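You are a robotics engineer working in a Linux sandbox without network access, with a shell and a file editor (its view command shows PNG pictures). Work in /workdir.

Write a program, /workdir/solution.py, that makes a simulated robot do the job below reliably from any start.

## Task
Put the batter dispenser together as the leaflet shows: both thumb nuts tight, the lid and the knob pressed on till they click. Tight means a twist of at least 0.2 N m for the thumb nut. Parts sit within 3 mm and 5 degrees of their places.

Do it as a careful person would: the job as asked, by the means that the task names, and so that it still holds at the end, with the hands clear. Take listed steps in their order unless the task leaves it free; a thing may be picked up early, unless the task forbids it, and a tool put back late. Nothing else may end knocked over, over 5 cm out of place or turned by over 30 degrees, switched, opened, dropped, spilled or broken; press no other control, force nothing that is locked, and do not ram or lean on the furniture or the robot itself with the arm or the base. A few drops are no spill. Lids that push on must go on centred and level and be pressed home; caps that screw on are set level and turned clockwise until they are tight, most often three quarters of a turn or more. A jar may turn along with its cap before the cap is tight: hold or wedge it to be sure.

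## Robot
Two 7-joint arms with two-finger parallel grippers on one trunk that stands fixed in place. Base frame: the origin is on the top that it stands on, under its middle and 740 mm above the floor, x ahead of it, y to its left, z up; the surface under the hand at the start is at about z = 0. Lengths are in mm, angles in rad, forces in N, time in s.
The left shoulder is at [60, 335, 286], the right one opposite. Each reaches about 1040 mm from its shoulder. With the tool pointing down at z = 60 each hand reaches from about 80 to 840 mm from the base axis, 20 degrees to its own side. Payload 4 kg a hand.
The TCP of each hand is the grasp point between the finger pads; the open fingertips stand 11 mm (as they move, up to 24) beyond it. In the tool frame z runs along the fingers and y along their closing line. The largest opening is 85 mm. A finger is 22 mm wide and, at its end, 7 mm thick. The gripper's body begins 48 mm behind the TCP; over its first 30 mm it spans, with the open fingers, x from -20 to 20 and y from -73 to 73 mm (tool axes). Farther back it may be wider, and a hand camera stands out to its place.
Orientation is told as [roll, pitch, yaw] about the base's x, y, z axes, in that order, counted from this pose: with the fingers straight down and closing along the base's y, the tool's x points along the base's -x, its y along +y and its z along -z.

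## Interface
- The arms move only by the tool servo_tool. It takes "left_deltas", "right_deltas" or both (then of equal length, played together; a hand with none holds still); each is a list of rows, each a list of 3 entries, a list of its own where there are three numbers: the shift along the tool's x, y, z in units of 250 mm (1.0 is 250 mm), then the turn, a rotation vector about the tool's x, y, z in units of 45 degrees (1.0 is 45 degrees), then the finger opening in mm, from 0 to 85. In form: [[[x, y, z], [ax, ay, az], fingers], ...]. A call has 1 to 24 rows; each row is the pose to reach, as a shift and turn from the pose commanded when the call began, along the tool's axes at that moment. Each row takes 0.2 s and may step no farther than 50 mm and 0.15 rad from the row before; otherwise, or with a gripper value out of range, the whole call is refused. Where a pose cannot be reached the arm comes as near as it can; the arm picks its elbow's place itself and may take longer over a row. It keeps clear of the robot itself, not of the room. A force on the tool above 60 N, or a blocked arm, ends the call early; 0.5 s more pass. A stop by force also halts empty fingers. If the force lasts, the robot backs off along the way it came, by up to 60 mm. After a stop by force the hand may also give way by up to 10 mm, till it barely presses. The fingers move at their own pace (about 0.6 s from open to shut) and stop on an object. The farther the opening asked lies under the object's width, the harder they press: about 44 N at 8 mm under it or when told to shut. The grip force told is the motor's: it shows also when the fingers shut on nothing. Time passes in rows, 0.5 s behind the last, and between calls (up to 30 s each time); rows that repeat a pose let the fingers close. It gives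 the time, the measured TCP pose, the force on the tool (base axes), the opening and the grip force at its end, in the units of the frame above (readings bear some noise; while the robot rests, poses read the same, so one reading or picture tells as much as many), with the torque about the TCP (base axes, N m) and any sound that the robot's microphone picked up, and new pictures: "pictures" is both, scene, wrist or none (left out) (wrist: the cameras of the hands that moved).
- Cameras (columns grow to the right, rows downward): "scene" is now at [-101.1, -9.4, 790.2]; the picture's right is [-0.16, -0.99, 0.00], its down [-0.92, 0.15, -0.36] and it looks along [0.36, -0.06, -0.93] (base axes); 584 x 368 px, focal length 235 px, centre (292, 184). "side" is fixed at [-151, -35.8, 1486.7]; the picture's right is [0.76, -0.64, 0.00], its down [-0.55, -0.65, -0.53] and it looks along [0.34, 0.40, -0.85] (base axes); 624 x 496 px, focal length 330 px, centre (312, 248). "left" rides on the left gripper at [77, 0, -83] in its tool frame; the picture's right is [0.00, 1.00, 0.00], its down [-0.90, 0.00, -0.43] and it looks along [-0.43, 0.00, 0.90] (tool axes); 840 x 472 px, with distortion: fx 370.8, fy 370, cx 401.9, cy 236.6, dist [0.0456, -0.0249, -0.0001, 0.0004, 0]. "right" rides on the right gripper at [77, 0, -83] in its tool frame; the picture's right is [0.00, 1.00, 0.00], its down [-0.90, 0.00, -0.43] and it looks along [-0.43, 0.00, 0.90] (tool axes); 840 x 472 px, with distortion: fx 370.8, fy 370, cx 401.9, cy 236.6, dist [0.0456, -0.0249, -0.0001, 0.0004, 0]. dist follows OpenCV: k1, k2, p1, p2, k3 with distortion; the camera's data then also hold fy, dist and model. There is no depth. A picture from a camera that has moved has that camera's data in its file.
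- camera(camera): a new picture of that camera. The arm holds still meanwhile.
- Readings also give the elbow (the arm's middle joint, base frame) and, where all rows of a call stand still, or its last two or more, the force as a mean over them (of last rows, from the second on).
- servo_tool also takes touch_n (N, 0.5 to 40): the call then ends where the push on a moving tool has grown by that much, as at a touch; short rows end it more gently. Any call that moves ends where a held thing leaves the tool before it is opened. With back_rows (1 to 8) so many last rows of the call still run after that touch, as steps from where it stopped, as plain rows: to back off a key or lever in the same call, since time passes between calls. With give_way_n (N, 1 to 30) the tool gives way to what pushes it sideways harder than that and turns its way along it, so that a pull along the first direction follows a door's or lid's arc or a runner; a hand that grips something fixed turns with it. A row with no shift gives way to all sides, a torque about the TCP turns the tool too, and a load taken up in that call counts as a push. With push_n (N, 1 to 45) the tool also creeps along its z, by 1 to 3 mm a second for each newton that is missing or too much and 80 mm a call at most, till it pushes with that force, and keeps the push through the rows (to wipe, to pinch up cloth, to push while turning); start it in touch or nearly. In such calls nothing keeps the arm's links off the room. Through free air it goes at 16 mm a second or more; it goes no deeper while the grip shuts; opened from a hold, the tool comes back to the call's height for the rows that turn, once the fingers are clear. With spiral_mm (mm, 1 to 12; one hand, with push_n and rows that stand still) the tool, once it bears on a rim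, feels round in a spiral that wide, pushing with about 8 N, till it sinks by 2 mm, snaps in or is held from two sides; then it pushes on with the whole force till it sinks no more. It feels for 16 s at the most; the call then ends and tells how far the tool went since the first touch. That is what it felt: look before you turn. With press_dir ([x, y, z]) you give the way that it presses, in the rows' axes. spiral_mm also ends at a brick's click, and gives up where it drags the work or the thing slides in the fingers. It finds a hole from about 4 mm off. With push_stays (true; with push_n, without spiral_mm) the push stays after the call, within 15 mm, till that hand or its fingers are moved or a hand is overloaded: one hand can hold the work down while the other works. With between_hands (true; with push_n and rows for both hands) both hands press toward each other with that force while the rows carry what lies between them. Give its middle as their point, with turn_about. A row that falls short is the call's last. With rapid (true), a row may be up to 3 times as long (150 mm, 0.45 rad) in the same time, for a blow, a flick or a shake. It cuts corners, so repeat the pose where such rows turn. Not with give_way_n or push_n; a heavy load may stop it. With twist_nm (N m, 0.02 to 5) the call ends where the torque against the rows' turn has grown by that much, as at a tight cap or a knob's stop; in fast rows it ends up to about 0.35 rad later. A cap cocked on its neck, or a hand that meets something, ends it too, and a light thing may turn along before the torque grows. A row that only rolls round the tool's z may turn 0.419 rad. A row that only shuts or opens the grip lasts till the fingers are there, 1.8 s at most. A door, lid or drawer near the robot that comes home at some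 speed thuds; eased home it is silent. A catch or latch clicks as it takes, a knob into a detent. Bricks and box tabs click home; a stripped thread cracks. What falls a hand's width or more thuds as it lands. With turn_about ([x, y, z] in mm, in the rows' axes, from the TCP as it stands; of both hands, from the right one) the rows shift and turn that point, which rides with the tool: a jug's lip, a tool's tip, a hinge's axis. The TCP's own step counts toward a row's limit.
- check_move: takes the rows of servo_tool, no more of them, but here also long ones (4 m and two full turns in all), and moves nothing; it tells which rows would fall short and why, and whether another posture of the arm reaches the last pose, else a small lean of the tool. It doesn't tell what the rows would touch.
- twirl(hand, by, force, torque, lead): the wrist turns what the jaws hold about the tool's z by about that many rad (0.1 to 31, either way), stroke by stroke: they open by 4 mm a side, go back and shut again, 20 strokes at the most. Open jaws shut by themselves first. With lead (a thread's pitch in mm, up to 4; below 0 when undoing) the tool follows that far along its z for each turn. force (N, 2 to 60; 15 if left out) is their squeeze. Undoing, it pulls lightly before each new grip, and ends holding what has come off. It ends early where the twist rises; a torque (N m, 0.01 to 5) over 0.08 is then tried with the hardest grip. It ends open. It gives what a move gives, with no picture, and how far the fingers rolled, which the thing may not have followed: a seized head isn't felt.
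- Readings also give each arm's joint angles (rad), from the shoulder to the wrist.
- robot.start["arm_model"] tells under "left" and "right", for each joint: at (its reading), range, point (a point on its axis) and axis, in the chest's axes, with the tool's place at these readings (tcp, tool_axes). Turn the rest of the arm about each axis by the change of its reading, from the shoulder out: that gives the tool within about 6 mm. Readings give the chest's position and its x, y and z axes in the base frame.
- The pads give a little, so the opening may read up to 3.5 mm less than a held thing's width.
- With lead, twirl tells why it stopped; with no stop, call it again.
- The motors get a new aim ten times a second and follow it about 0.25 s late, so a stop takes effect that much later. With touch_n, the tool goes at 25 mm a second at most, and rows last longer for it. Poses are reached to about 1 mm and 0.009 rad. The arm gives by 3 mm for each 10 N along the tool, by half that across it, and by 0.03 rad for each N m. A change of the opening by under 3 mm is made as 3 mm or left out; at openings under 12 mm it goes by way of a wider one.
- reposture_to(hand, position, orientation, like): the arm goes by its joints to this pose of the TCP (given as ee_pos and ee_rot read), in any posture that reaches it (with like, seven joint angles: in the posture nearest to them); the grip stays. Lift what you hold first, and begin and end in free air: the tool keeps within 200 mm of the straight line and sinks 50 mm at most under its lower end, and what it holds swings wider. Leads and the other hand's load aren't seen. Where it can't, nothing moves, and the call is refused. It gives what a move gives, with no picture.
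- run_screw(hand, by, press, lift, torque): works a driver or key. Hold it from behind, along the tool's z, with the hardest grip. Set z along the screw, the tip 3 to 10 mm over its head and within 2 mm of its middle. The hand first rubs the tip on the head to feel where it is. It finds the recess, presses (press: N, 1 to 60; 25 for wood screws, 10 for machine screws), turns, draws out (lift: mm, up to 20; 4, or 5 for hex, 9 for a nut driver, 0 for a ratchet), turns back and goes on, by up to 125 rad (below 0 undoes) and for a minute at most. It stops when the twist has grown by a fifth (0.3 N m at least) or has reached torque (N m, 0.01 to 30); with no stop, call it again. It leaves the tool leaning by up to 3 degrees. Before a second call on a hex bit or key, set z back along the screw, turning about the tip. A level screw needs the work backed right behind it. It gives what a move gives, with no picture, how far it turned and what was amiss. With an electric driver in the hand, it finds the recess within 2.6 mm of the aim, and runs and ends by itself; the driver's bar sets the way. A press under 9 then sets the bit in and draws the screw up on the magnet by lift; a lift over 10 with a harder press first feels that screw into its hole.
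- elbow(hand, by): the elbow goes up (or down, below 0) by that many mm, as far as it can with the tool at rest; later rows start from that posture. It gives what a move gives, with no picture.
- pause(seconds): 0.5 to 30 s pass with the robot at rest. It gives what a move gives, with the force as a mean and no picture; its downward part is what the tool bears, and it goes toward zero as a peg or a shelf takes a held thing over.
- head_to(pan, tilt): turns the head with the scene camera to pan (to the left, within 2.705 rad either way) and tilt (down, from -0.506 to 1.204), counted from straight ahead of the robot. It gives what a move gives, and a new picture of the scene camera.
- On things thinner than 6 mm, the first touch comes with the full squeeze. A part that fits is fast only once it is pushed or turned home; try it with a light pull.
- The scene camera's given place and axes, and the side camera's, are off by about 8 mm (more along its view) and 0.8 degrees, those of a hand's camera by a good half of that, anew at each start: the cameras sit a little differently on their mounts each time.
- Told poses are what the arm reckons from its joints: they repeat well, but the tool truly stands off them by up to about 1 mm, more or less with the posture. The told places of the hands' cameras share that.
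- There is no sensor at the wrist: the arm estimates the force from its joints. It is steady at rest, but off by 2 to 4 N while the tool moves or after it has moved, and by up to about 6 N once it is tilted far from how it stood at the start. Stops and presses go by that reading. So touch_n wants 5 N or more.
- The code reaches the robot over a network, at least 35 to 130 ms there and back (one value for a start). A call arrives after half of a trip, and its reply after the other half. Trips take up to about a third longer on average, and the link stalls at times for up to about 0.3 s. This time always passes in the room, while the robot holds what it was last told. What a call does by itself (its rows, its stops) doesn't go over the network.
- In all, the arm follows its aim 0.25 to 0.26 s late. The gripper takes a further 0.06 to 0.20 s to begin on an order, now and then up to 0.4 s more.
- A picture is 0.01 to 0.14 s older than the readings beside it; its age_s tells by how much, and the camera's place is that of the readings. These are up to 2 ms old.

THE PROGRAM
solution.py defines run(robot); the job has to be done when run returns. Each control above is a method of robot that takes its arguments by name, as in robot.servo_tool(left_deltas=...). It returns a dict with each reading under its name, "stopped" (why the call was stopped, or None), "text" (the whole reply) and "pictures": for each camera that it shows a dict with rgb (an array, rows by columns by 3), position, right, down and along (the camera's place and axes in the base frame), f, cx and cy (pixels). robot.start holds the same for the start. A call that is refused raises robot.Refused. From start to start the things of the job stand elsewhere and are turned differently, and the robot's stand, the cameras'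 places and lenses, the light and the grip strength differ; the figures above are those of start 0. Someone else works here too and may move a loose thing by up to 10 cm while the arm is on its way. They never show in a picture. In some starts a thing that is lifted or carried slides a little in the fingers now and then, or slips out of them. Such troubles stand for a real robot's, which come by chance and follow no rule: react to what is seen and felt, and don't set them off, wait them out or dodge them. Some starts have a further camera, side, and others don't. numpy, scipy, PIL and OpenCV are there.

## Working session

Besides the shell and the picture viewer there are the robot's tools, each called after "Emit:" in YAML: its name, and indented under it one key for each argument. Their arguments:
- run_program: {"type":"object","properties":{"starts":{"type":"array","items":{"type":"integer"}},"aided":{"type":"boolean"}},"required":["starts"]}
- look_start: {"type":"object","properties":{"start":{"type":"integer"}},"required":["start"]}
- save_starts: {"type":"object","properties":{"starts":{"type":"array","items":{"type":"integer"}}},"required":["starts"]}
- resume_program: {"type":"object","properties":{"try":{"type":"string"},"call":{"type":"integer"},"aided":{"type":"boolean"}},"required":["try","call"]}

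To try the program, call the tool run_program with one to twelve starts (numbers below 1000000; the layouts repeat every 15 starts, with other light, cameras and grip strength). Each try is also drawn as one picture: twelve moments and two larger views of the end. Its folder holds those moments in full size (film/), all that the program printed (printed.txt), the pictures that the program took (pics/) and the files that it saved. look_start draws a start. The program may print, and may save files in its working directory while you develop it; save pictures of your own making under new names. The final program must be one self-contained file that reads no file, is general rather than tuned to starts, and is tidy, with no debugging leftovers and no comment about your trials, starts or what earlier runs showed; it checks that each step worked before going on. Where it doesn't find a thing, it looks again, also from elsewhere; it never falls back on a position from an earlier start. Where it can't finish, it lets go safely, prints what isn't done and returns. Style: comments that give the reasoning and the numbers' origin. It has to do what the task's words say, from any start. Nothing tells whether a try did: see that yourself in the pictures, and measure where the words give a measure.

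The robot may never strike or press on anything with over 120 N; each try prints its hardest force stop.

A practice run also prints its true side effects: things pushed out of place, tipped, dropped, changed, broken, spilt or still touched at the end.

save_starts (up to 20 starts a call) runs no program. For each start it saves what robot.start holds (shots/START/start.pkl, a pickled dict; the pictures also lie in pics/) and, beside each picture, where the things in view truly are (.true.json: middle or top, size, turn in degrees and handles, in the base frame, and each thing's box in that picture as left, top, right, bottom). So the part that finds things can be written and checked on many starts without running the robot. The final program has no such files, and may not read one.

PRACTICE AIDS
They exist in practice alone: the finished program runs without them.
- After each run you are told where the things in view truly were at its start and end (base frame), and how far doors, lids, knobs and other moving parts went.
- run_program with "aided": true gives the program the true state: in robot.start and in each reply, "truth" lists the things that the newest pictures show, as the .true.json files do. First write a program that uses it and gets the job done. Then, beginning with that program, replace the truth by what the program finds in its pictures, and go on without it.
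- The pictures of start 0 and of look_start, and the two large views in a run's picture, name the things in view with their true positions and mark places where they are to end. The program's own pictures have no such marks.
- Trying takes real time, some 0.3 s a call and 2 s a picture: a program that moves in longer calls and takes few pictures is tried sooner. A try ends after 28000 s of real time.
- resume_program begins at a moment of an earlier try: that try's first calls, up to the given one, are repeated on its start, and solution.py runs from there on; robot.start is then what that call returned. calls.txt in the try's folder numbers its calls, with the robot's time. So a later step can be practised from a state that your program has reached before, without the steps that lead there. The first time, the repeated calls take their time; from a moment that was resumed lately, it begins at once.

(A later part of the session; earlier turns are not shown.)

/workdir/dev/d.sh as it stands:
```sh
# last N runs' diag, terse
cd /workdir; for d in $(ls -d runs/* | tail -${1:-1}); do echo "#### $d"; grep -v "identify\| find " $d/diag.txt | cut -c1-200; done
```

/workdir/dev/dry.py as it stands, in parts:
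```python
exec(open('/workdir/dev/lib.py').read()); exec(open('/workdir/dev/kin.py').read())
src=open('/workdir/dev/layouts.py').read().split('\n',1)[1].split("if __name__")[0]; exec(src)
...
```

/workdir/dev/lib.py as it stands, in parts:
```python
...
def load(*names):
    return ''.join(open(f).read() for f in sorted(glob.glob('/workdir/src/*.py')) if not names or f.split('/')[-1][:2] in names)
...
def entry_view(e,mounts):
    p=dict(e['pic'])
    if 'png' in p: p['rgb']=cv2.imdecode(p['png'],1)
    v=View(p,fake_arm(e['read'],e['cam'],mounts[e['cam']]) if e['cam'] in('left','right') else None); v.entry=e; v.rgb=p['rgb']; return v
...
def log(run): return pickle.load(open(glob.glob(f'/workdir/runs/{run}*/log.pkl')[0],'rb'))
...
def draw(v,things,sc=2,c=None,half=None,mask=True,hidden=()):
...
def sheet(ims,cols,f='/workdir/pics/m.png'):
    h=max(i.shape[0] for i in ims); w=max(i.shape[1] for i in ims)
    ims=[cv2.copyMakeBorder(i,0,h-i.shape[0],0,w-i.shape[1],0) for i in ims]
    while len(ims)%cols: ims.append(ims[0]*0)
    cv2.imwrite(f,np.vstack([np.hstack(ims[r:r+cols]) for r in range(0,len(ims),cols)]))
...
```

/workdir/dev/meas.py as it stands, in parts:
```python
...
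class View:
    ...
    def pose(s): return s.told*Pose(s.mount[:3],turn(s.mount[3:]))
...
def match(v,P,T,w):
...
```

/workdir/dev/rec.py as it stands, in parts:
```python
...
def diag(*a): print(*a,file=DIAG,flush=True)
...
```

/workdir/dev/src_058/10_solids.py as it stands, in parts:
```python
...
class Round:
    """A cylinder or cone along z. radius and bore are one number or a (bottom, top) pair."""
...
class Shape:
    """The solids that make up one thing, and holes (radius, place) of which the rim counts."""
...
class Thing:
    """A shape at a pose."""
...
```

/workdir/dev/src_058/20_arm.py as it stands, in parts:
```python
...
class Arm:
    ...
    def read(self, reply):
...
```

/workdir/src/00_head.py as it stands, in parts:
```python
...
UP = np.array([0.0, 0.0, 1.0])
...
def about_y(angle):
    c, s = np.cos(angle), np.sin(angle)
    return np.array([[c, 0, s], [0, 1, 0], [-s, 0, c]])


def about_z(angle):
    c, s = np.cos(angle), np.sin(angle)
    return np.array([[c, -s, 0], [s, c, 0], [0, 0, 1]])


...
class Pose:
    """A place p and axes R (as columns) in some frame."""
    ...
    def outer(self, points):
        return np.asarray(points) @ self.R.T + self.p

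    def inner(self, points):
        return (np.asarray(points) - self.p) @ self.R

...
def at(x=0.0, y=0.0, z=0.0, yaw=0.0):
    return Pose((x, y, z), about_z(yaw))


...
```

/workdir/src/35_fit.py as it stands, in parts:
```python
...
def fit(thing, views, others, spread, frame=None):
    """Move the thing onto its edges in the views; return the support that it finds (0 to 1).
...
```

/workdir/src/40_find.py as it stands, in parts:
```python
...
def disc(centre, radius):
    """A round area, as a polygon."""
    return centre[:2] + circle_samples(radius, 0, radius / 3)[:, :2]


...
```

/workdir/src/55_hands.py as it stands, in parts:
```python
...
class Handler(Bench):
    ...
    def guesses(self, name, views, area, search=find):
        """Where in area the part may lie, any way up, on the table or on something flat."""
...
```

Emit:
resume_program:
  try: "052_start143"
  call: 400
  aided: true

```text
start 143: the program ran to its end; ended at 1304 s after 59 calls; force stops 0; side effects: none; picture: runs/068_start143/film.png
truly, at the start (base frame, mm): dispenser stand middle [386.0, 203.0, 48.0], turned 55.0 degrees; drip tray middle [588.0, 269.0, 9.0], turned -29.0 degrees; drip grid middle [717.0, 467.0, 14.0], turned -131.0 degrees; bridge plate middle [519.0, 496.0, 18.0], turned 70.0 degrees; nozzle middle [93.0, 215.0, 30.0], turned -87.0 degrees; seal ring middle [524.0, 157.0, 4.0], turned -12.0 degrees; hopper middle [206.0, 298.0, 50.0], turned -45.0 degrees; strainer middle [85.0, -98.0, 14.0], turned 89.0 degrees; valve rod middle [334.0, -35.0, 72.0], turned 43.0 degrees; spring middle [228.0, 92.0, 16.0], turned 148.0 degrees; thumb nut middle [562.0, 374.0, 9.0], turned -62.0 degrees; thumb nut middle [304.0, 53.0, 9.0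], turned 55.0 degrees; hopper lid middle [158.0, 33.0, 17.0], turned 143.0 degrees; lift knob middle [736.0, 329.0, 14.0], turned 180.0 degrees; leaflet middle [335.0, 591.0, 133.0], turned 50.0 degrees; drying block middle [302.0, -65.0, 15.0], turned 43.0 degrees
truly, at the end (base frame, mm): dispenser stand middle [385.0, 203.0, 48.0], turned 55.0 degrees; drip tray middle [384.0, 203.0, 25.0], turned 55.0 degrees; drip grid middle [385.0, 203.0, 34.0], turned -125.0 degrees; bridge plate middle [386.0, 204.0, 82.0], turned 55.0 degrees; nozzle middle [385.0, 205.0, 90.0], turned -47.0 degrees; seal ring middle [385.0, 205.0, 100.0], turned -22.0 degrees; hopper middle [385.0, 204.0, 154.0], turned -38.0 degrees; strainer middle [386.0, 204.0, 168.0], turned -171.0 degrees; valve rod middle [374.0, 96.0, 22.0], turned 18.0 degrees; spring middle [228.0, 92.0, 16.0], turned 148.0 degrees; thumb nut middle [432.0, 271.0, 95.0], turned -92.0 degrees; thumb nut middle [338.0, 136.0, 95.0], turned 148.0 degrees; hopper lid middle [158.0, 33.0, 17.0], turned 143.0 degrees; lift knob middle [736.0, 329.0, 14.0], turned 180.0 degrees; drying block middle [302.0, -65.0, 15.0], turned 44.0 degrees
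rod: it left the fingers; trying again
rod: the rod has just been moved; trying again
rod: the rod has just been moved; trying again
rod: the rod has just been moved; trying again
rod: the rod has just been moved; trying again
rod: the rod lies otherwise than planned for; trying again
rod: no grip reaches the rod; trying again
FAILED after 9 Trouble('no grip reaches the rod')
real 153 cpu 91 MB 193
```

```bash
sh /workdir/dev/d.sh 4 | grep -v "confirm rod x3\|take rod"
```

```text
#### runs/065_start156
== step 9 rod call 378 t 1022 real 0
   [380] confirm rod x2 sup 0.79/0.80 moved [-1.9  0.6  0.1] [0. 0. 0.] at [286.  -91.7   0.1]  err [0.  0.3 0.1]
   [386] took rod left lean 0 gap 6.6
   [388] FORCED DROP rod bottom 45 [ 7. 41.  0.]
   [391] NOTE heard: thud | z 191.2 F [-2.5, 0.6, -0.1] M [-0.26, -0.19, 0.02] gap 30.1
== step 9 rod call 391 t 1041 real 9
   [398] hunted rod [448. -36.   8.] tilt 86 err [ 0.3 -0.7 -0.4] truetilt 87
   [403] confirm rod x2 sup 0.53/0.55 moved [-0.6 -0.2  0.5] [ 0.  -0.  -0.1] at [389.6 -78.2   3.2] tilt 86.0 err [-0.3 -1.   0.1] truetilt 87
   [409] took rod left lean 90 gap 7.3
   [413] check_load rod x1 sup 0.42/0.62 moved [  2.6   0.7 -16.1] [ -0.  -13.1  -0.4] at [611.  255.7  30.6] tilt 73.5 err [ -1.6   1.6 -15.9] truetilt 87
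   [413] check_load rod x1 sup 0.55 moved [  1.3   0.6 -14.3] [-0.  -6.9 -0.3] at [612.8 253.2  40.1] tilt 79.7 err [ -0.8   0.6 -14.1] truetilt 87
   [427] hunted rod [575. 310.   6.] tilt 86 err [-0.3 -0.5 -0.8] truetilt 87
   [431] confirm rod x2 sup 0.51/0.50 moved [0.8 0.2 1.1] [-0.  -0.   0.8] at [617.8 251.7   2.1] tilt 85.8 err [ 0.5 -0.3  0.3] truetilt 87
   [435] took rod left lean 46 gap 6.6
   [442] check_load rod x1 sup 0.79/0.81 moved [0.2 0.  0.1] [-0.  -0.1  0. ] at [367.6 134.6 229.1]  err [-0.5 -0.9  0.1] truetilt 1
   [443] check_load rod x1 sup 0.76/0.75 moved [-0.  -0.1  0.2] [-0.  0. -0.] at [291.  192.6 229.7]  err [-1.  -0.5 -0.3] truetilt 1
   [443] sight_base hopper x2 sup 0.96 moved [ 0.1  0.6 -0. ] [0. 0. 0.] at [330.  165.8 104. ]  err [-0.   0.8 -0. ]
   [446] check_load rod x1 sup 0.69/0.66 moved [0. 0. 0.] [ 0. -0.  0.] at [329.6 163.5 187.2]  err [-0.4 -0.9  0.2] truetilt 1
   [446] sight_base hopper x3 sup 0.93 moved [-0.  -0.  -0.2] [0. 0. 0.] at [330.  165.7 103.8]  err [-0.   0.7 -0.2]
   [453] NOTE stopped in row 2 (left hand): the force on the tool changed by as much as was asked | z 251.6 F [-2.8, -2.4, 1.8] M [0.07, -0.09, -0.06] gap 6.6
   [453] set in, over seat by [0.  0.1 0.2]
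   [457] confirm rod x2 sup 0.45/0.41 moved [0.5 2.6 0.6] [0. 0. 0.] at [330.4 168.3 106.6]  err [-0.6  1.3  0.6] truetilt 2
#### runs/066_start154
== step 9 rod call 377 t 981 real 0
   [383] confirm rod x2 sup 0.79/0.78 moved [-1.2  0.1  0. ] [0. 0. 0.] at [442.7 -43.    0. ]  err [-0.3 -1.   0. ]
   [391] took rod left lean 0 gap 6.8
   [393] FORCED DROP rod bottom 46 [-14.  40.   0.]
== step 9 rod call 396 t 1005 real 13
   [410] hunted rod [408.  80.  22.] tilt 75 err [-0.2 -1.9  2. ] truetilt 76
   [417] confirm rod x2 sup 0.47/0.46 moved [-0.7  4.3 -0.6] [-0.  -0.  -0.2] at [425.5  17.2   3.3] tilt 75.4 err [-0.9  2.4  1.4] truetilt 76
   [423] took rod left lean 90 gap 7.1
   [424] NOROUTE left [ 0.75  0.78 -0.01  1.57  0.16  1.02  0.45] goal [658. 292.  87.] [0.09 0.91 0.   1.15 0.05 1.12 0.88] rooms 3.5966684281269865 40.0
   [429] check_load rod x1 sup 0.58/0.74 moved [-2.1  0.  -1.6] [ 0.   6.  -0.2] at [406.2  37.1  69.5] tilt 92.8 err [-1.2 -0.8 -1.1] truetilt 88
== step 9 rod call 433 t 1130 real 123
   [443] hunted rod [346.  -6.   7.] tilt 87 err [-0.7 -0.7  0.4] truetilt 87
   [448] confirm rod x2 sup 0.51/0.57 moved [-2.6 -2.7  0.6] [-0.  -0.   0.3] at [400.9  35.1   4.8] tilt 87.4 err [-3.4 -3.4  1.1] truetilt 87
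   [455] took rod left lean 46 gap 6.8
   [460] check_load rod x1 sup 0.64/0.73 moved [ 2.3  0.1 -4.7] [ 0.2 -4.3 -0. ] at [411.8 148.2 224. ] tilt 4.5 err [-0.4  0.  -0.2] truetilt 3
   [461] check_load rod x1 sup 0.64/0.64 moved [-0.  -0.1  0.2] [-0.1 -0.  -0. ] at [312.7 220.5 225.8] tilt 4.4 err [ 0.2 -0.2 -0.4] truetilt 3
   [461] sight_base hopper x2 sup 0.65 moved [-0.3 -0.1 -0.1] [0. 0. 0.] at [367.2 165.9 103.9]  err [ 0.2 -0.1 -0.1]
   [464] check_load rod x1 sup 0.69/0.70 moved [-0.1  0.  -0.1] [0. 0. 0.] at [367.4 166.1 187.2]  err [ 0.3  0.2 -0.8] truetilt 2
   [464] sight_base hopper x3 sup 0.63 moved [-0.1  0.  -0.2] [0. 0. 0.] at [367.1 165.9 103.8]  err [ 0.1 -0.1 -0.2]
   [471] NOTE stopped in row 2 (left hand): the force on the tool changed by as much as was asked | z 252.2 F [1.1, 0.8, 0.8] M [-0.4, 0.13, 0.13] gap 6.8
   [471] set in, over seat by [ 0.7  0.1 -0.3]
   [475] confirm rod x2 sup 0.52/0.46 moved [ 1.2 -1.  -0. ] [0. 0. 0.] at [368.3 165.  106. ]  err [ 0.3 -1.  -0. ] truetilt 1
#### runs/067_start144
== step 9 rod call 365 t 1065 real 0
   [371] confirm rod x2 sup 0.79/0.80 moved [-1.4 -0.   0.3] [0. 0. 0.] at [385.8 -35.5   0.3]  err [-0.2  0.5  0.3]
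   [378] took rod left lean 0 gap 6.7
   [380] FORCED DROP rod bottom 45 [-1. 42.  0.]
== step 9 rod call 383 t 1088 real 12
   [469] hunted rod [383. 411.   6.] tilt 91 err [-103.5  381.6   -1.9] truetilt 87
== step 9 rod call 471 t 1418 real 297
   [523] hunted rod [420. 458.   6.] tilt 91 err [-67.4 428.7  -1.7] truetilt 87
== step 9 rod call 525 t 1595 real 422
   [529] hunted rod [383. 411.   6.] tilt 92 err [-103.6  381.7   -2.4] truetilt 87
== step 9 rod call 531 t 1619 real 444
   [537] hunted rod [492. 551.   7.] tilt 91 err [  5.  522.2  -1.5] truetilt 87
== step 9 rod call 539 t 1644 real 463
   [546] hunted rod [410. 445.   7.] tilt 87 err [-76.9 416.   -1.1] truetilt 87
== step 9 rod call 548 t 1673 real 487
   [555] hunted rod [408. 441.   8.] tilt 88 err [-79.4 412.1  -0.4] truetilt 87
== step 9 rod call 557 t 1704 real 511
   [618] hunted rod [384. 411.   6.] tilt 92 err [-103.3  381.9   -2.4] truetilt 87
Traceback (most recent call last):
  File "solution.py", line 2303, in run
    if step.part not in SKIP: job.persevere(step)
                              ~~~~~~~~~~~~~^^^^^^
  File "solution.py", line 2182, in persevere
    raise trouble
  File "solution.py", line 2177, in persevere
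    return self.do(step)
           ~~~~~~~^^^^^^
  File "solution.py", line 2291, in do
    return _do(self,step)
  File "solution.py", line 2130, in do
    part = self.put_in(step)
  File "solution.py", line 2110, in put_in
    self.fetch(step)
    ~~~~~~~~~~^^^^^^
  File "solution.py", line 1969, in fetch
    self.bring_nearer(part, step)
    ~~~~~~~~~~~~~~~~~^^^^^^^^^^^^
  File "solution.py", line 1930, in bring_nearer
    raise Trouble(f"no grip reaches the {part.name}")
<run_path>.Trouble: no grip reaches the rod

#### runs/068_start143
== step 9 rod call 400 t 1157 real 0
   [403] confirm rod x2 sup 0.79/0.79 moved [-0.2 -0.1  0. ] [0. 0. 0.] at [334.2 -34.6   0. ]  err [0.2 0.4 0. ]
   [410] took rod left lean 0 gap 7.2
   [412] FORCED DROP rod bottom 45 [ 9. 41.  0.]
== step 9 rod call 415 t 1178 real 12
   [419] hunted rod [379. 112.  23.] tilt 87 err [ 5.  15.8  0.7] truetilt 76
   [425] confirm rod x2 sup 0.43/0.44 moved [-1.  -4.1 -0.1] [ 0.  -0.  -1.3] at [402.5 175.4  19.3] tilt 87.4 err [ 4.1 11.8  0.6] truetilt 76
   [426] take raised Trouble: the rod has just been moved
== step 9 rod call 428 t 1240 real 70
   [431] confirm rod x2 sup 0.43/0.40 moved [0.1 0.7 0.3] [-0.  -0.  -0.1] at [402.8 176.   19.6] tilt 87.4 err [ 4.2 12.5  0.9] truetilt 76
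   [432] take raised Trouble: the rod has just been moved
== step 9 rod call 434 t 1248 real 77
   [437] confirm rod x2 sup 0.42/0.47 moved [ 0.2 -0.1 -0.1] [0.  0.  0.1] at [403.  176.   19.5] tilt 87.4 err [ 4.4 12.4  0.8] truetilt 76
   [438] take raised Trouble: the rod has just been moved
== step 9 rod call 440 t 1256 real 83
   [443] confirm rod x2 sup 0.41/0.46 moved [-0.2 -0.3 -0.1] [ 0.  -0.  -0.3] at [403.1 175.6  19.4] tilt 87.4 err [ 4.2 12.1  0.7] truetilt 76
   [444] take raised Trouble: the rod has just been moved
== step 9 rod call 446 t 1264 real 88
   [449] confirm rod x2 sup 0.39/0.54 moved [-2.2 -6.3  0.8] [15.1 -5.1 -3.6] at [404.6 165.9  40.1] tilt 103.3 err [2.1 5.9 1.5] truetilt 76
   [449] take raised Trouble: the rod lies otherwise than planned for
== step 9 rod call 451 t 1271 real 93
== step 9 rod call 453 t 1278 real 101
   [459] hunted rod [379. 109.  26.] tilt 104 err [ 5.5 13.1  4. ] truetilt 76
Traceback (most recent call last):
  File "solution.py", line 2303, in run
    if step.part not in SKIP: job.persevere(step)
                              ~~~~~~~~~~~~~^^^^^^
  File "solution.py", line 2182, in persevere
    raise trouble
  File "solution.py", line 2177, in persevere
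    return self.do(step)
           ~~~~~~~^^^^^^
  File "solution.py", line 2291, in do
    return _do(self,step)
  File "solution.py", line 2130, in do
    part = self.put_in(step)
  File "solution.py", line 2110, in put_in
    self.fetch(step)
    ~~~~~~~~~~^^^^^^
  File "solution.py", line 1969, in fetch
    self.bring_nearer(part, step)
    ~~~~~~~~~~~~~~~~~^^^^^^^^^^^^
  File "solution.py", line 1930, in bring_nearer
    raise Trouble(f"no grip reaches the {part.name}")
<run_path>.Trouble: no grip reaches the rod
```

```bash
cd /workdir; cat > /tmp/v.py <<'E'
exec(open('/workdir/dev/lib.py').read())
ims=[]
for a in sys.argv[1:]:
    run,ns=a.split(':'); L=log(run)
    for n in map(int,ns.split(',')):
        e=[e for e in L if e['n']==n][0]; st=e['state']; v=entry_view(e,{k:np.array(x) for k,x in st['mounts'].items()})
        T=[Thing(nm,Pose(p,R)) for nm,p,R,l in st['things']]
        im=draw(v,[t for t in T if t.name in('rod','spring')],sc=1,mask=False); im=cv2.resize(im,None,fx=.75,fy=.75,interpolation=cv2.INTER_AREA); cv2.putText(im,a[:3]+' %d'%n,(5,20),0,.7,(0,255,255),2); ims.append(im)
sheet(ims,3)
E
python - <<'E'
exec(open('/workdir/dev/lib.py').read())
for r in('067','068'): print([(e['n'],e['tag'][:2]) for e in log(r)][:34])
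E
grep " find \|identify" runs/067_start144/diag.txt | awk '{split($6,a,"/"); if (a[2]>0.45 || $2=="find") print}' | cut -c1-170 | head -20
```

```text
[(370, 'ta'), (371, 'ta'), (372, 'ta'), (384, 'hu'), (387, 'hu'), (388, 'hu'), (389, 'hu'), (390, 'hu'), (391, 'hu'), (400, 'hu'), (401, 'hu'), (404, 'hu'), (405, 'hu'), (406, 'hu'), (416, 'hu'), (417, 'hu'), (418, 'hu'), (419, 'hu'), (428, 'hu'), (429, 'hu'), (430, 'hu'), (431, 'hu'), (432, 'hu'), (433, 'hu'), (434, 'hu'), (437, 'hu'), (440, 'hu'), (445, 'hu'), (446, 'hu'), (449, 'hu'), (450, 'hu'), (451, 'hu'), (452, 'hu'), (453, 'hu')]
[(402, 'ta'), (403, 'ta'), (404, 'ta'), (416, 'hu'), (417, 'hu'), (418, 'hu'), (419, 'hu'), (424, 'ta'), (425, 'ta'), (426, 'ta'), (430, 'ta'), (431, 'ta'), (432, 'ta'), (436, 'ta'), (437, 'ta'), (438, 'ta'), (442, 'ta'), (443, 'ta'), (444, 'ta'), (448, 'ta'), (449, 'ta'), (455, 'hu'), (456, 'hu'), (458, 'hu'), (459, 'hu')]
   [387] find block 0.71 [348. -58.  15.] t0 | 0.70 [348. -58.  15.] t0 | 
   [389] identify rod x2 sup 0.51/0.55 moved [ 3.7  2.3 -0.1] [0.  0.  0.1] at [425.2  -8.2   3.7] tilt 86.7 err [-0.8  0.8 -0.2] truetilt 87
   [389] identify rod x2 sup 0.40/0.51 moved [-0.2  2.5 -7.3] [ 1.7 -2.7 -1.1] at [425.2  -7.6   1.7] tilt 83.5 err [-0.5  0.3  1.9] truetilt 87
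   [389] identify rod x2 sup 0.32/0.47 moved [ 5.8  4.1 -0. ] [ 4.1 -6.1 -1.9] at [546.8  66.9  13.1] tilt 94.1 err [-1.4  0.3 -0.1] truetilt 87
   [389] identify rod x2 sup 0.24/0.48 moved [ -0.3   6.2 -16.6] [ 1.  -1.3 -1.8] at [425.4  -8.7   4.6] tilt 85.1 err [-0.5 -0.1  2.7] truetilt 87
   [389] identify rod x2 sup 0.23/0.51 moved [-7.2  7.4  1.7] [ 1.6 -2.7  8.3] at [425.2  -7.4   1.4] tilt 83.6 err [-0.5  0.5  1.5] truetilt 87
   [389] identify rod x2 sup 0.39/0.51 moved [-0.2  2.5 -7.5] [ 1.7 -2.7 -1.1] at [425.2  -7.5   1.7] tilt 83.5 err [-0.5  0.3  1.8] truetilt 87
   [389] identify rod x2 sup 0.40/0.50 moved [-4.9  4.  -7.8] [ 1.6 -2.8  3.2] at [425.2  -7.5   1.7] tilt 83.5 err [-0.5  0.4  1.8] truetilt 87
   [391] identify rod x2 sup 0.44/0.49 moved [-0.   0.  -0.1] [-0.  -0.  -0.1] at [432.1  -8.5  13.3] tilt 86.7 err [6.  0.6 9.5] truetilt 87
   [391] identify rod x2 sup 0.38/0.50 moved [ -5.8   1.1 -10.3] [-2.7  4.2  1.8] at [427.4 -14.2  19.4] tilt 91.6 err [ 0.1 -3.   9.3] truetilt 87
   [391] identify rod x2 sup 0.59/0.61 moved [-0.   0.1 -0.1] [ 0.  0. -0.] at [425.   -8.1   3.3] tilt 86.7 err [-0.9  0.9 -0.5] truetilt 87
   [391] identify rod x2 sup 0.48/0.54 moved [-0.1  0.  -0.1] [-0. -0. -0.] at [551.2  74.3   3.3] tilt 86.7 err [ 4.9  4.7 -0.6] truetilt 87
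   [391] identify rod x2 sup 0.42/0.47 moved [ 0.1  0.1 -0.2] [-0. -0.  0.] at [546.4  67.1  13. ] tilt 86.7 err [ 0.4 -2.9  9.1] truetilt 87
   [391] identify rod x2 sup 0.50/0.51 moved [-0.3  0.  -0.5] [ 0. -0.  0.] at [547.3  72.3   2.2] tilt 86.7 err [ 1.   2.6 -1.7] truetilt 87
   [391] identify rod x2 sup 0.59/0.61 moved [ 0.1  0.1 -0. ] [-0.  -0.  -0.1] at [425.   -8.1   3.4] tilt 86.7 err [-1.   0.9 -0.5] truetilt 87
   [391] identify rod x2 sup 0.59/0.64 moved [-1.7  3.   0. ] [-0.  -0.   3.6] at [425.   -8.    3.2] tilt 86.7 err [-1.   1.  -0.7] truetilt 87
   [391] identify rod x2 sup 0.51/0.54 moved [-4.6  2.2 -0. ] [ 0.  -0.   4.4] at [558.1  78.9   3.6] tilt 86.7 err [12.   9.  -0.3] truetilt 87
   [401] identify rod x2 sup 0.47/0.50 moved [ 0.  -0.  -0.1] [-0.  0. -0.] at [425.1 -10.3   3.2] tilt 86.7 err [-0.7 -1.5 -0.6] truetilt 87
   [401] identify rod x2 sup 0.39/0.48 moved [ 3.8 -1.  -8.9] [ 1.  -1.6  0.5] at [424.9 -11.1   1.7] tilt 84.8 err [-1.6 -1.7  0.1] truetilt 87
   [401] identify rod x2 sup 0.44/0.46 moved [-0.  -0.  -0.1] [ 0. -0. -0.] at [421.1 -12.6   3.3] tilt 86.7 err [-4.8 -3.9 -0.5] truetilt 87
```

```bash
cd /workdir; python /tmp/v.py 067:388,390,391 068:418,419,424,425,426,449 065:397,398,403 2>&1 | tail -3 || true; python - <<'E'
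exec(open('/workdir/dev/lib.py').read())
print([(e['n'],e['tag'][:2]) for e in log('065')][:34])
E
```

```text
[(379, 'ta'), (380, 'ta'), (381, 'ta'), (392, 'hu'), (393, 'hu'), (397, 'hu'), (398, 'hu'), (402, 'ta'), (403, 'ta'), (404, 'ta'), (413, 'ta'), (420, 'hu'), (422, 'hu'), (423, 'hu'), (424, 'hu'), (425, 'hu'), (426, 'hu'), (427, 'hu'), (430, 'ta'), (431, 'ta'), (432, 'ta'), (442, 'se'), (443, 'se'), (446, 'se'), (456, 'ch'), (457, 'ch')]
```

View /workdir/pics/m.png

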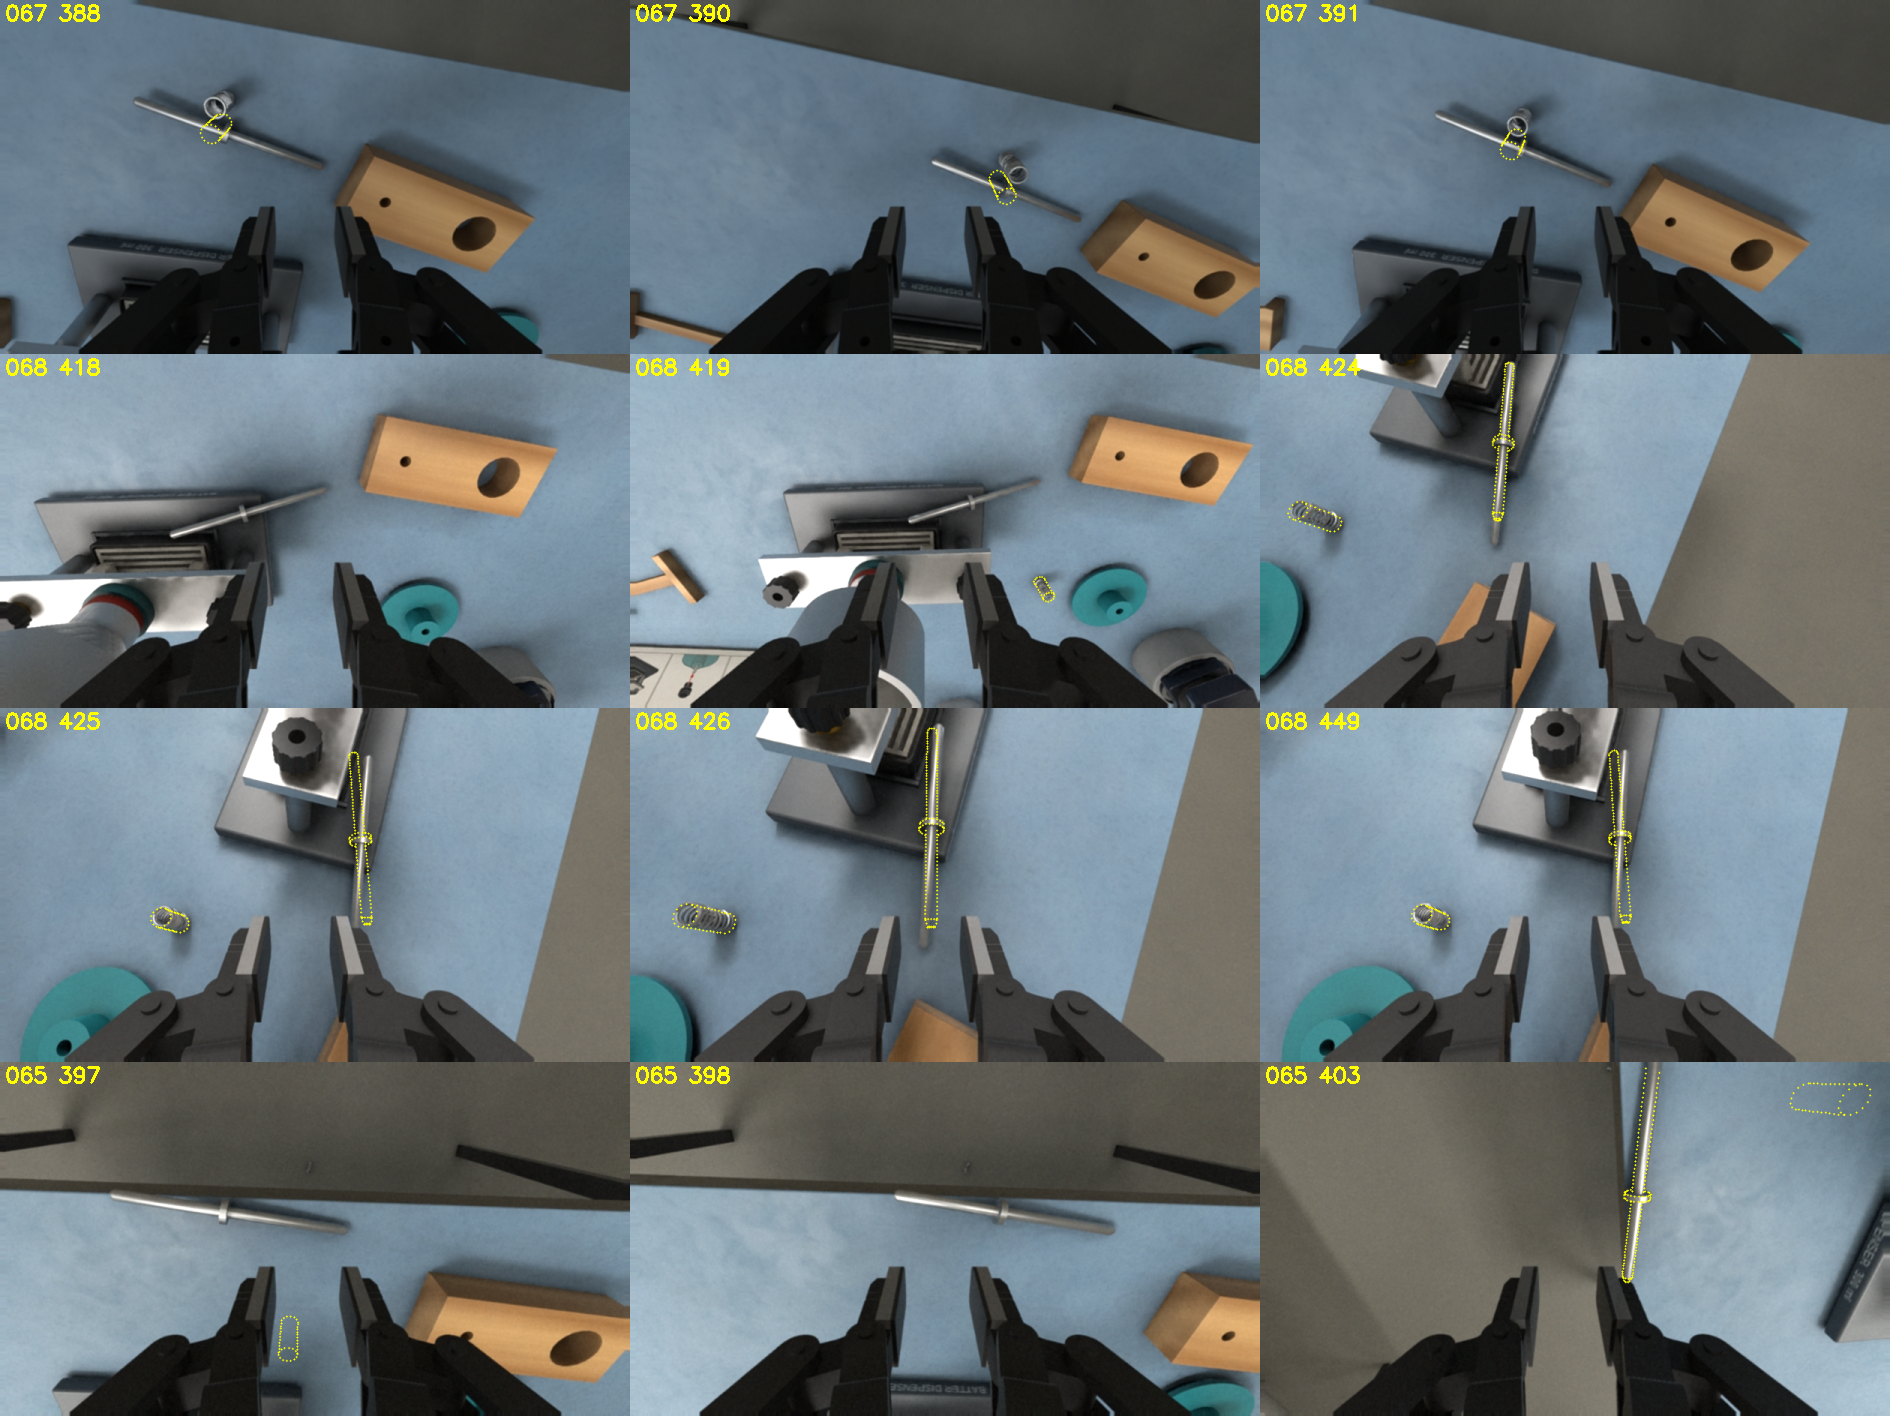

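```bash
cd /workdir; grep -n "class Thing" -A48 src/10_solids.py; grep "identify rod" runs/067_start144/diag.txt | awk '{print $1}' | uniq | tr '\n' ' '; for r in 062 063 064 065 066 068; do echo; echo -n "$r: "; grep "identify rod" runs/${r}*/diag.txt | awk '{print $1}' | uniq | tr '\n' ' '; done; nproc
```

```text
130:class Thing:
131-    """A shape at a pose."""
132-
133-    def __init__(self, name, pose=None, shape=None):
134-        self.name, self.pose, self.shape = name, pose, shape or SHAPES[name]
135-        self.loose = not shape and name != "leaflet"  # small, and not yet built in
136-
137-    @property
138-    def middle(self):
139-        return self.pose.outer(self.shape.middle)
140-
141-    @property
142-    def top(self):
143-        return self.pose.outer(self.shape.corners)[:, 2].max()
144-
145-    def distance(self, points):
146-        return self.shape.distance(self.pose.inner(points))
147-
148-    def placed(self, pose):
149-        """A like thing at another pose."""
150-        twin = copy(self)
151-        twin.pose = pose
152-        return twin
153-
154-    @property
155-    def bottom(self):
156-        return self.pose.outer(self.shape.corners)[:, 2].min()
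157-
158-    def nudge(self, step):
159-        """Shift by the first three numbers and turn about the middle by the last three."""
160-        self.pose = self.pose.turned(step[3:], self.middle).shifted(step[:3])
[389] [391] [401] [419] [429] [431] [465] [469] [480] [485] [516] [518] [523] [529] [537] [546] [555] [563] [574] [583] [605] [614] [618] 
062: [435] [438] [440] 
063: [433] [444] [456] [468] [480] [489] [498] 
064: [434] [458] 
065: [398] [425] [427] 
066: [404] [406] [410] [443] 
068: [419] [459] 2
```

```bash
cd /workdir; cat > dev/rods.py <<'E'
"""identify on the logged close views of rod hunts"""
exec(open('/workdir/dev/lib.py').read())
import re
def cases(runs):
    for r in runs:
        d=glob.glob(f'/workdir/runs/{r}*')[0]; L=log(r); first={}
        for l in open(d+'/diag.txt'):
            m=re.match(r'\s+\[(\d+)\] identify rod .* sup [\d.]+/([\d.]+) .*err \[(.*?)\]',l)
            if m: first.setdefault(int(m[1]),[]).append(np.array(m[3].split(),float))
        for n,errs in first.items():
            E=[e for e in L if e['n']<=n][-2:]
            T=[t for e in E+L[::-1] for t in e['truth'] or [] if t['name']=='valve rod']
            T=[t for e in [e for e in L if e['n']<=n][::-1] for t in e['truth'] or [] if t['name']=='valve rod'][:1]
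            yield r,n,E,T[0],np.median(errs,0)+T[0]['centre']
class B(Handler):
    def __init__(s): s.arms=[]; s.lost={}
for r,n,E,t,c in list(cases(sys.argv[2:]))[int(sys.argv[1])::2]:
    st=E[-1]['state']; b=B(); b.things=[]; b.table=np.array(st['table'])
    for nm,p,R,l in st['things']: b.things.append(Thing(nm,Pose(p,R))); b.things[-1].loose=l
    V=[entry_view(e,{k:np.array(x) for k,x in st['mounts'].items()}) for e in E]; t0=time.time()
    if hasattr(b,'review'): b.review(V,c)
    found=b.guesses('rod',V,disc(c,25),identify); out=[]
    for s,th in found[:1]:
        marks=Thing('rod',th.pose,Shape(Round(8,78,81.3))); m=fit(marks,V,b.things,(0,0,1,0,0,0),th.pose)
        out.append('%.2f collar %.2f err %s tilt %.0f'%(s,m,np.round(th.middle-t['centre']),np.degrees(th.pose.tilt)))
    print(r,n,'true' if np.linalg.norm(c-t['centre'])<35 else 'FALSE','tilt',t['tilt'],'|',*out,list(b.lost),'%.0fs'%(time.time()-t0),flush=True)
E
cat > dev/rods.sh <<'E'
cd /workdir; (OMP_NUM_THREADS=1 python dev/rods.py 0 "$@" > /tmp/a.txt 2>&1 & OMP_NUM_THREADS=1 python dev/rods.py 1 "$@" > /tmp/b.txt 2>&1; wait); cat /tmp/a.txt /tmp/b.txt | sort -k3,3 -k1,2
E
sh dev/rods.sh 062 063 064 065 066 067 068
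```

```text
062 435 FALSE tilt 4 | 0.31 collar 0.09 err [-132.  162.  -48.] tilt 86 [] 21s
062 440 FALSE tilt 3 | 0.18 collar 0.02 err [-22. -56. -36.] tilt 93 [] 22s
067 429 FALSE tilt 87 | 0.35 collar 0.49 err [-88. 209.  14.] tilt 92 [] 15s
067 431 FALSE tilt 87 | 0.42 collar 0.14 err [-135.  162.   15.] tilt 93 [] 18s
067 465 FALSE tilt 87 | 0.34 collar 0.07 err [-207.  362.   -5.] tilt 88 [] 14s
067 469 FALSE tilt 87 | 0.55 collar 0.18 err [-103.  382.   -2.] tilt 91 [] 10s
067 480 FALSE tilt 87 | 0.31 collar 0.04 err [-209.  364.   -4.] tilt 90 [] 12s
067 485 FALSE tilt 87 | 0.27 collar 0.05 err [-206.  362.   -5.] tilt 88 [] 13s
067 516 FALSE tilt 87 | 0.44 collar 0.19 err [  5. 521.  -0.] tilt 87 [] 10s
067 518 FALSE tilt 87 | 0.25 collar 0.08 err [ 52. 583.  -5.] tilt 91 [] 8s
067 523 FALSE tilt 87 | 0.55 collar 0.18 err [-54. 446.  -0.] tilt 88 [] 10s
067 529 FALSE tilt 87 | 0.53 collar 0.20 err [-104.  382.   -2.] tilt 92 [] 8s
067 537 FALSE tilt 87 | 0.39 collar 0.07 err [ 10. 528.  -2.] tilt 91 [] 7s
067 546 FALSE tilt 87 | 0.56 collar 0.24 err [-94. 394.  -2.] tilt 92 [] 9s
067 555 FALSE tilt 87 | 0.52 collar 0.22 err [-104.  381.   -2.] tilt 91 [] 9s
067 563 FALSE tilt 87 | 0.26 collar 0.05 err [-206.  362.   -5.] tilt 88 [] 14s
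067 574 FALSE tilt 87 | 0.32 collar 0.04 err [-210.  364.   -4.] tilt 91 [] 26s
067 583 FALSE tilt 87 | 0.26 collar 0.04 err [-246.  392.   -5.] tilt 89 [] 19s
067 605 FALSE tilt 87 | 0.32 collar 0.03 err [-217.  368.    2.] tilt 87 [] 22s
067 614 FALSE tilt 87 | 0.00 collar 0.00 err [ 56. 661.   0.] tilt 94 [] 6s
067 618 FALSE tilt 87 | 0.53 collar 0.14 err [-105.  379.   -2.] tilt 91 [] 9s
062 438 true tilt 4 | 0.27 collar 0.21 err [-19. -28. -34.] tilt 87 [] 28s
063 433 true tilt 80 | 0.58 collar 0.34 err [-1.  0. -1.] tilt 79 [] 18s
063 444 true tilt 80 | 0.55 collar 0.35 err [-0.  0.  0.] tilt 80 [] 19s
063 456 true tilt 80 | 0.54 collar 0.34 err [-1.  0.  1.] tilt 78 [] 17s
063 468 true tilt 80 | 0.53 collar 0.37 err [-1.  0.  1.] tilt 80 [] 15s
063 480 true tilt 80 | 0.53 collar 0.40 err [-1.  0. -1.] tilt 79 [] 16s
063 489 true tilt 80 | 0.53 collar 0.40 err [-1.  0.  1.] tilt 78 [] 16s
063 498 true tilt 80 | 0.54 collar 0.34 err [-1.  0. -0.] tilt 79 [] 16s
064 434 true tilt 80 | 0.55 collar 0.38 err [-0.  0. -0.] tilt 81 [] 35s
064 458 true tilt 87 | 0.56 collar 0.40 err [-1. -0.  1.] tilt 88 [] 16s
065 398 true tilt 87 | 0.61 collar 0.46 err [ 0. -1.  0.] tilt 86 [] 16s
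065 425 true tilt 87 | 0.50 collar 0.43 err [-0. -0. -0.] tilt 86 [] 14s
065 427 true tilt 87 | 0.53 collar 0.48 err [-0. -0. -1.] tilt 86 [] 14s
066 404 true tilt 76 | 0.46 collar 0.49 err [-0. -0.  1.] tilt 73 [] 30s
066 406 true tilt 76 | 0.47 collar 0.35 err [-1. -1. -2.] tilt 85 [] 30s
066 410 true tilt 76 | 0.50 collar 0.52 err [-0. -2.  2.] tilt 77 [] 15s
066 443 true tilt 87 | 0.56 collar 0.32 err [-1. -0. -0.] tilt 87 [] 15s
067 389 true tilt 87 | 0.37 collar 0.48 err [-1.  1. -1.] tilt 86 [] 14s
067 391 true tilt 87 | 0.40 collar 0.64 err [-1.  1. -1.] tilt 86 [] 14s
067 401 true tilt 87 | 0.27 collar 0.28 err [ 1. -0. -0.] tilt 92 [] 17s
067 419 true tilt 87 | 0.40 collar 0.47 err [-2.  2. -3.] tilt 86 [] 14s
068 419 true tilt 76 | 0.56 collar 0.60 err [ 4. 13.  1.] tilt 94 [] 32s
068 459 true tilt 76 | 0.62 collar 0.57 err [ 5. 13.  4.] tilt 104 [] 29s
```

```bash
cd /workdir; cat > /tmp/z.py <<'E'
exec(open('/workdir/dev/lib.py').read())
ims=[]
for run,n in (('064',439),('065',404),('065',432),('066',449),('064',465),('065',446)):
    L=log(run); e=[e for e in L if e['n']==n][0]; st=e['state']; v=entry_view(e,{k:np.array(x) for k,x in st['mounts'].items()})
    T=[Thing(nm,Pose(p,R)) for nm,p,R,l in st['things']]; rod=[t for t in T if t.name=='rod'][0]
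    for z in (0,80,144): ims.append(draw(v,[rod],sc=4,c=rod.pose.outer((0,0,z)),half=150,mask=False))
sheet(ims,6)
E
python /tmp/z.py
```

```text
(no output)
```

View /workdir/pics/m.png

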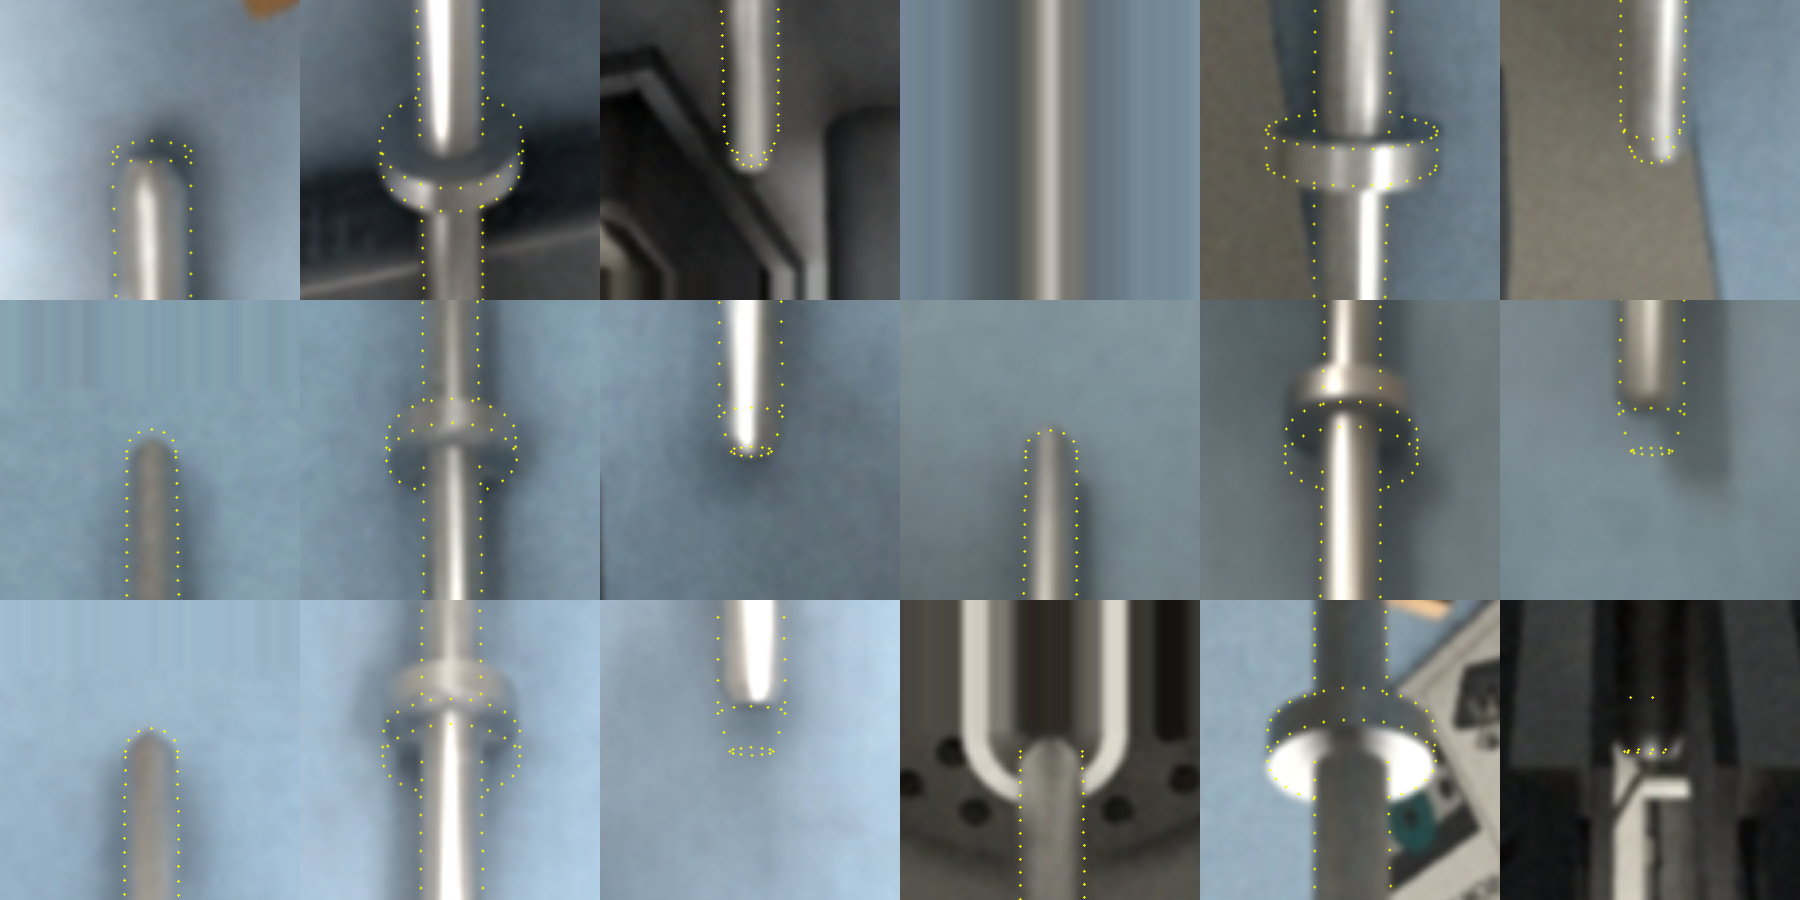

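```bash
cd /workdir; cat > /tmp/e.py <<'E'
import sys; args=sys.argv; sys.argv=['x','0']
exec(open('/workdir/dev/rods.py').read())
import os
if not os.path.exists('/tmp/rodposes.pkl'):
  P={}
  for r,n,E,t,c in cases('063 064 065 066 067 068'.split()):
    if np.linalg.norm(c-t['centre'])>35 or (r=='063' and n>450): continue
    st=E[-1]['state']; T=[Thing(nm,Pose(p,R)) for nm,p,R,l in st['things'] if nm!='spring']
    V=[entry_view(e,{k:np.array(x) for k,x in st['mounts'].items()}) for e in E]; best=(0,)
    for yaw in np.radians(np.arange(0,360,5)):
        R=about_z(yaw)@about_y(np.radians(t['tilt'])); th=Thing('rod',Pose(np.array(t['centre'])-72*R[:,2],R))
        s=fit(th,V,T,(1,1,1,.02,.02,.05))
        m=fit(Thing('rod',th.pose,Shape(Round(8,78,81.3))),V,T,(0,0,1,0,0,0),th.pose)
        if s+m/2>best[0]: best=(s+m/2,th.pose.p,th.pose.R,s)
    P[r,n]=best[1:]
  pickle.dump(P,open('/tmp/rodposes.pkl','wb'))
P=pickle.load(open('/tmp/rodposes.pkl','rb'))
collar=Round(8,78,81.3)
VAR={'now':Shape(Round(3.5,2,14),collar),'cone':Shape(Round((1.5,3.5),0,4),Round(3.5,4,14),collar),
 'both':Shape(Round((1.5,3.5),0,4),Round(3.5,4,14),collar,Round(3.5,134,140),Round((3.5,2.2),140,144)),
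 'long':Shape(Round((1.5,3.5),0,4),Round(3.5,4,22),collar,Round((3.5,2.2),140,144))}
for r,n,E,t,c in cases('063 064 065 066 067 068'.split()):
    if (r,n) not in P: continue
    st=E[-1]['state']; T=[Thing(nm,Pose(p,R)) for nm,p,R,l in st['things'] if nm!='spring']
    V=[entry_view(e,{k:np.array(x) for k,x in st['mounts'].items()}) for e in E]; pose=Pose(*P[r,n][:2]); out=[]
    for k,marks in VAR.items():
        res=[]
        for flip in (0,np.pi):
            R=[Thing('rod',pose*Pose(UP*s,about_y(flip))*at(z=-72),marks) for s in range(54,91,3)]
            S=[fit(x,V,T,(0,0,2,0,0,0),x.pose) for x in R]; x=R[np.argmax(S)]; res.append((max(S),pose.inner(x.pose.outer((0,0,72)))[2]-72))
        out.append('%s %.2f(%+.0f)/%.2f'%(k,*res[0],res[1][0]))
    print(r,n,'%.2f'%P[r,n][2],' | '.join(out),flush=True)
E
python /tmp/e.py
```

```text
063 433 0.57 now 0.36(-0)/0.33 | cone 0.34(-1)/0.31 | both 0.37(-1)/0.30 | long 0.37(-1)/0.31
063 444 0.55 now 0.38(-1)/0.31 | cone 0.42(-0)/0.33 | both 0.42(-0)/0.32 | long 0.45(-0)/0.33
064 434 0.54 now 0.40(-0)/0.32 | cone 0.39(-1)/0.31 | both 0.38(-1)/0.33 | long 0.37(-0)/0.33
064 458 0.56 now 0.40(+0)/0.25 | cone 0.37(+0)/0.22 | both 0.36(+0)/0.27 | long 0.40(+0)/0.26
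065 398 0.61 now 0.41(-0)/0.26 | cone 0.38(-0)/0.28 | both 0.43(-0)/0.29 | long 0.46(-0)/0.31
065 425 0.50 now 0.41(-0)/0.32 | cone 0.40(-0)/0.28 | both 0.42(-0)/0.30 | long 0.42(-0)/0.32
065 427 0.53 now 0.42(-0)/0.35 | cone 0.41(-0)/0.31 | both 0.43(-0)/0.31 | long 0.43(-0)/0.34
066 404 0.50 now 0.41(+0)/0.48 | cone 0.39(-0)/0.44 | both 0.44(-0)/0.36 | long 0.42(-0)/0.40
066 406 0.51 now 0.40(-0)/0.43 | cone 0.39(-0)/0.43 | both 0.44(-0)/0.35 | long 0.41(-0)/0.40
066 410 0.50 now 0.47(-0)/0.43 | cone 0.43(-0)/0.38 | both 0.42(-0)/0.35 | long 0.42(-0)/0.37
066 443 0.55 now 0.35(+3)/0.24 | cone 0.34(-0)/0.22 | both 0.34(-0)/0.29 | long 0.38(-0)/0.28
067 389 0.55 now 0.46(-0)/0.27 | cone 0.46(-0)/0.27 | both 0.44(-0)/0.34 | long 0.48(-0)/0.35
067 391 0.60 now 0.54(-1)/0.31 | cone 0.52(-1)/0.35 | both 0.48(-0)/0.38 | long 0.48(-0)/0.36
067 401 0.45 now 0.33(-3)/0.25 | cone 0.36(-3)/0.23 | both 0.34(-3)/0.26 | long 0.33(-3)/0.27
067 419 0.52 now 0.38(-1)/0.27 | cone 0.43(-1)/0.26 | both 0.38(-1)/0.30 | long 0.40(-1)/0.31
068 419 0.67 now 0.54(-0)/0.48 | cone 0.55(-0)/0.43 | both 0.52(-0)/0.43 | long 0.51(-0)/0.47
068 459 0.64 now 0.41(-0)/0.41 | cone 0.41(+0)/0.38 | both 0.47(-0)/0.37 | long 0.46(-0)/0.44
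```

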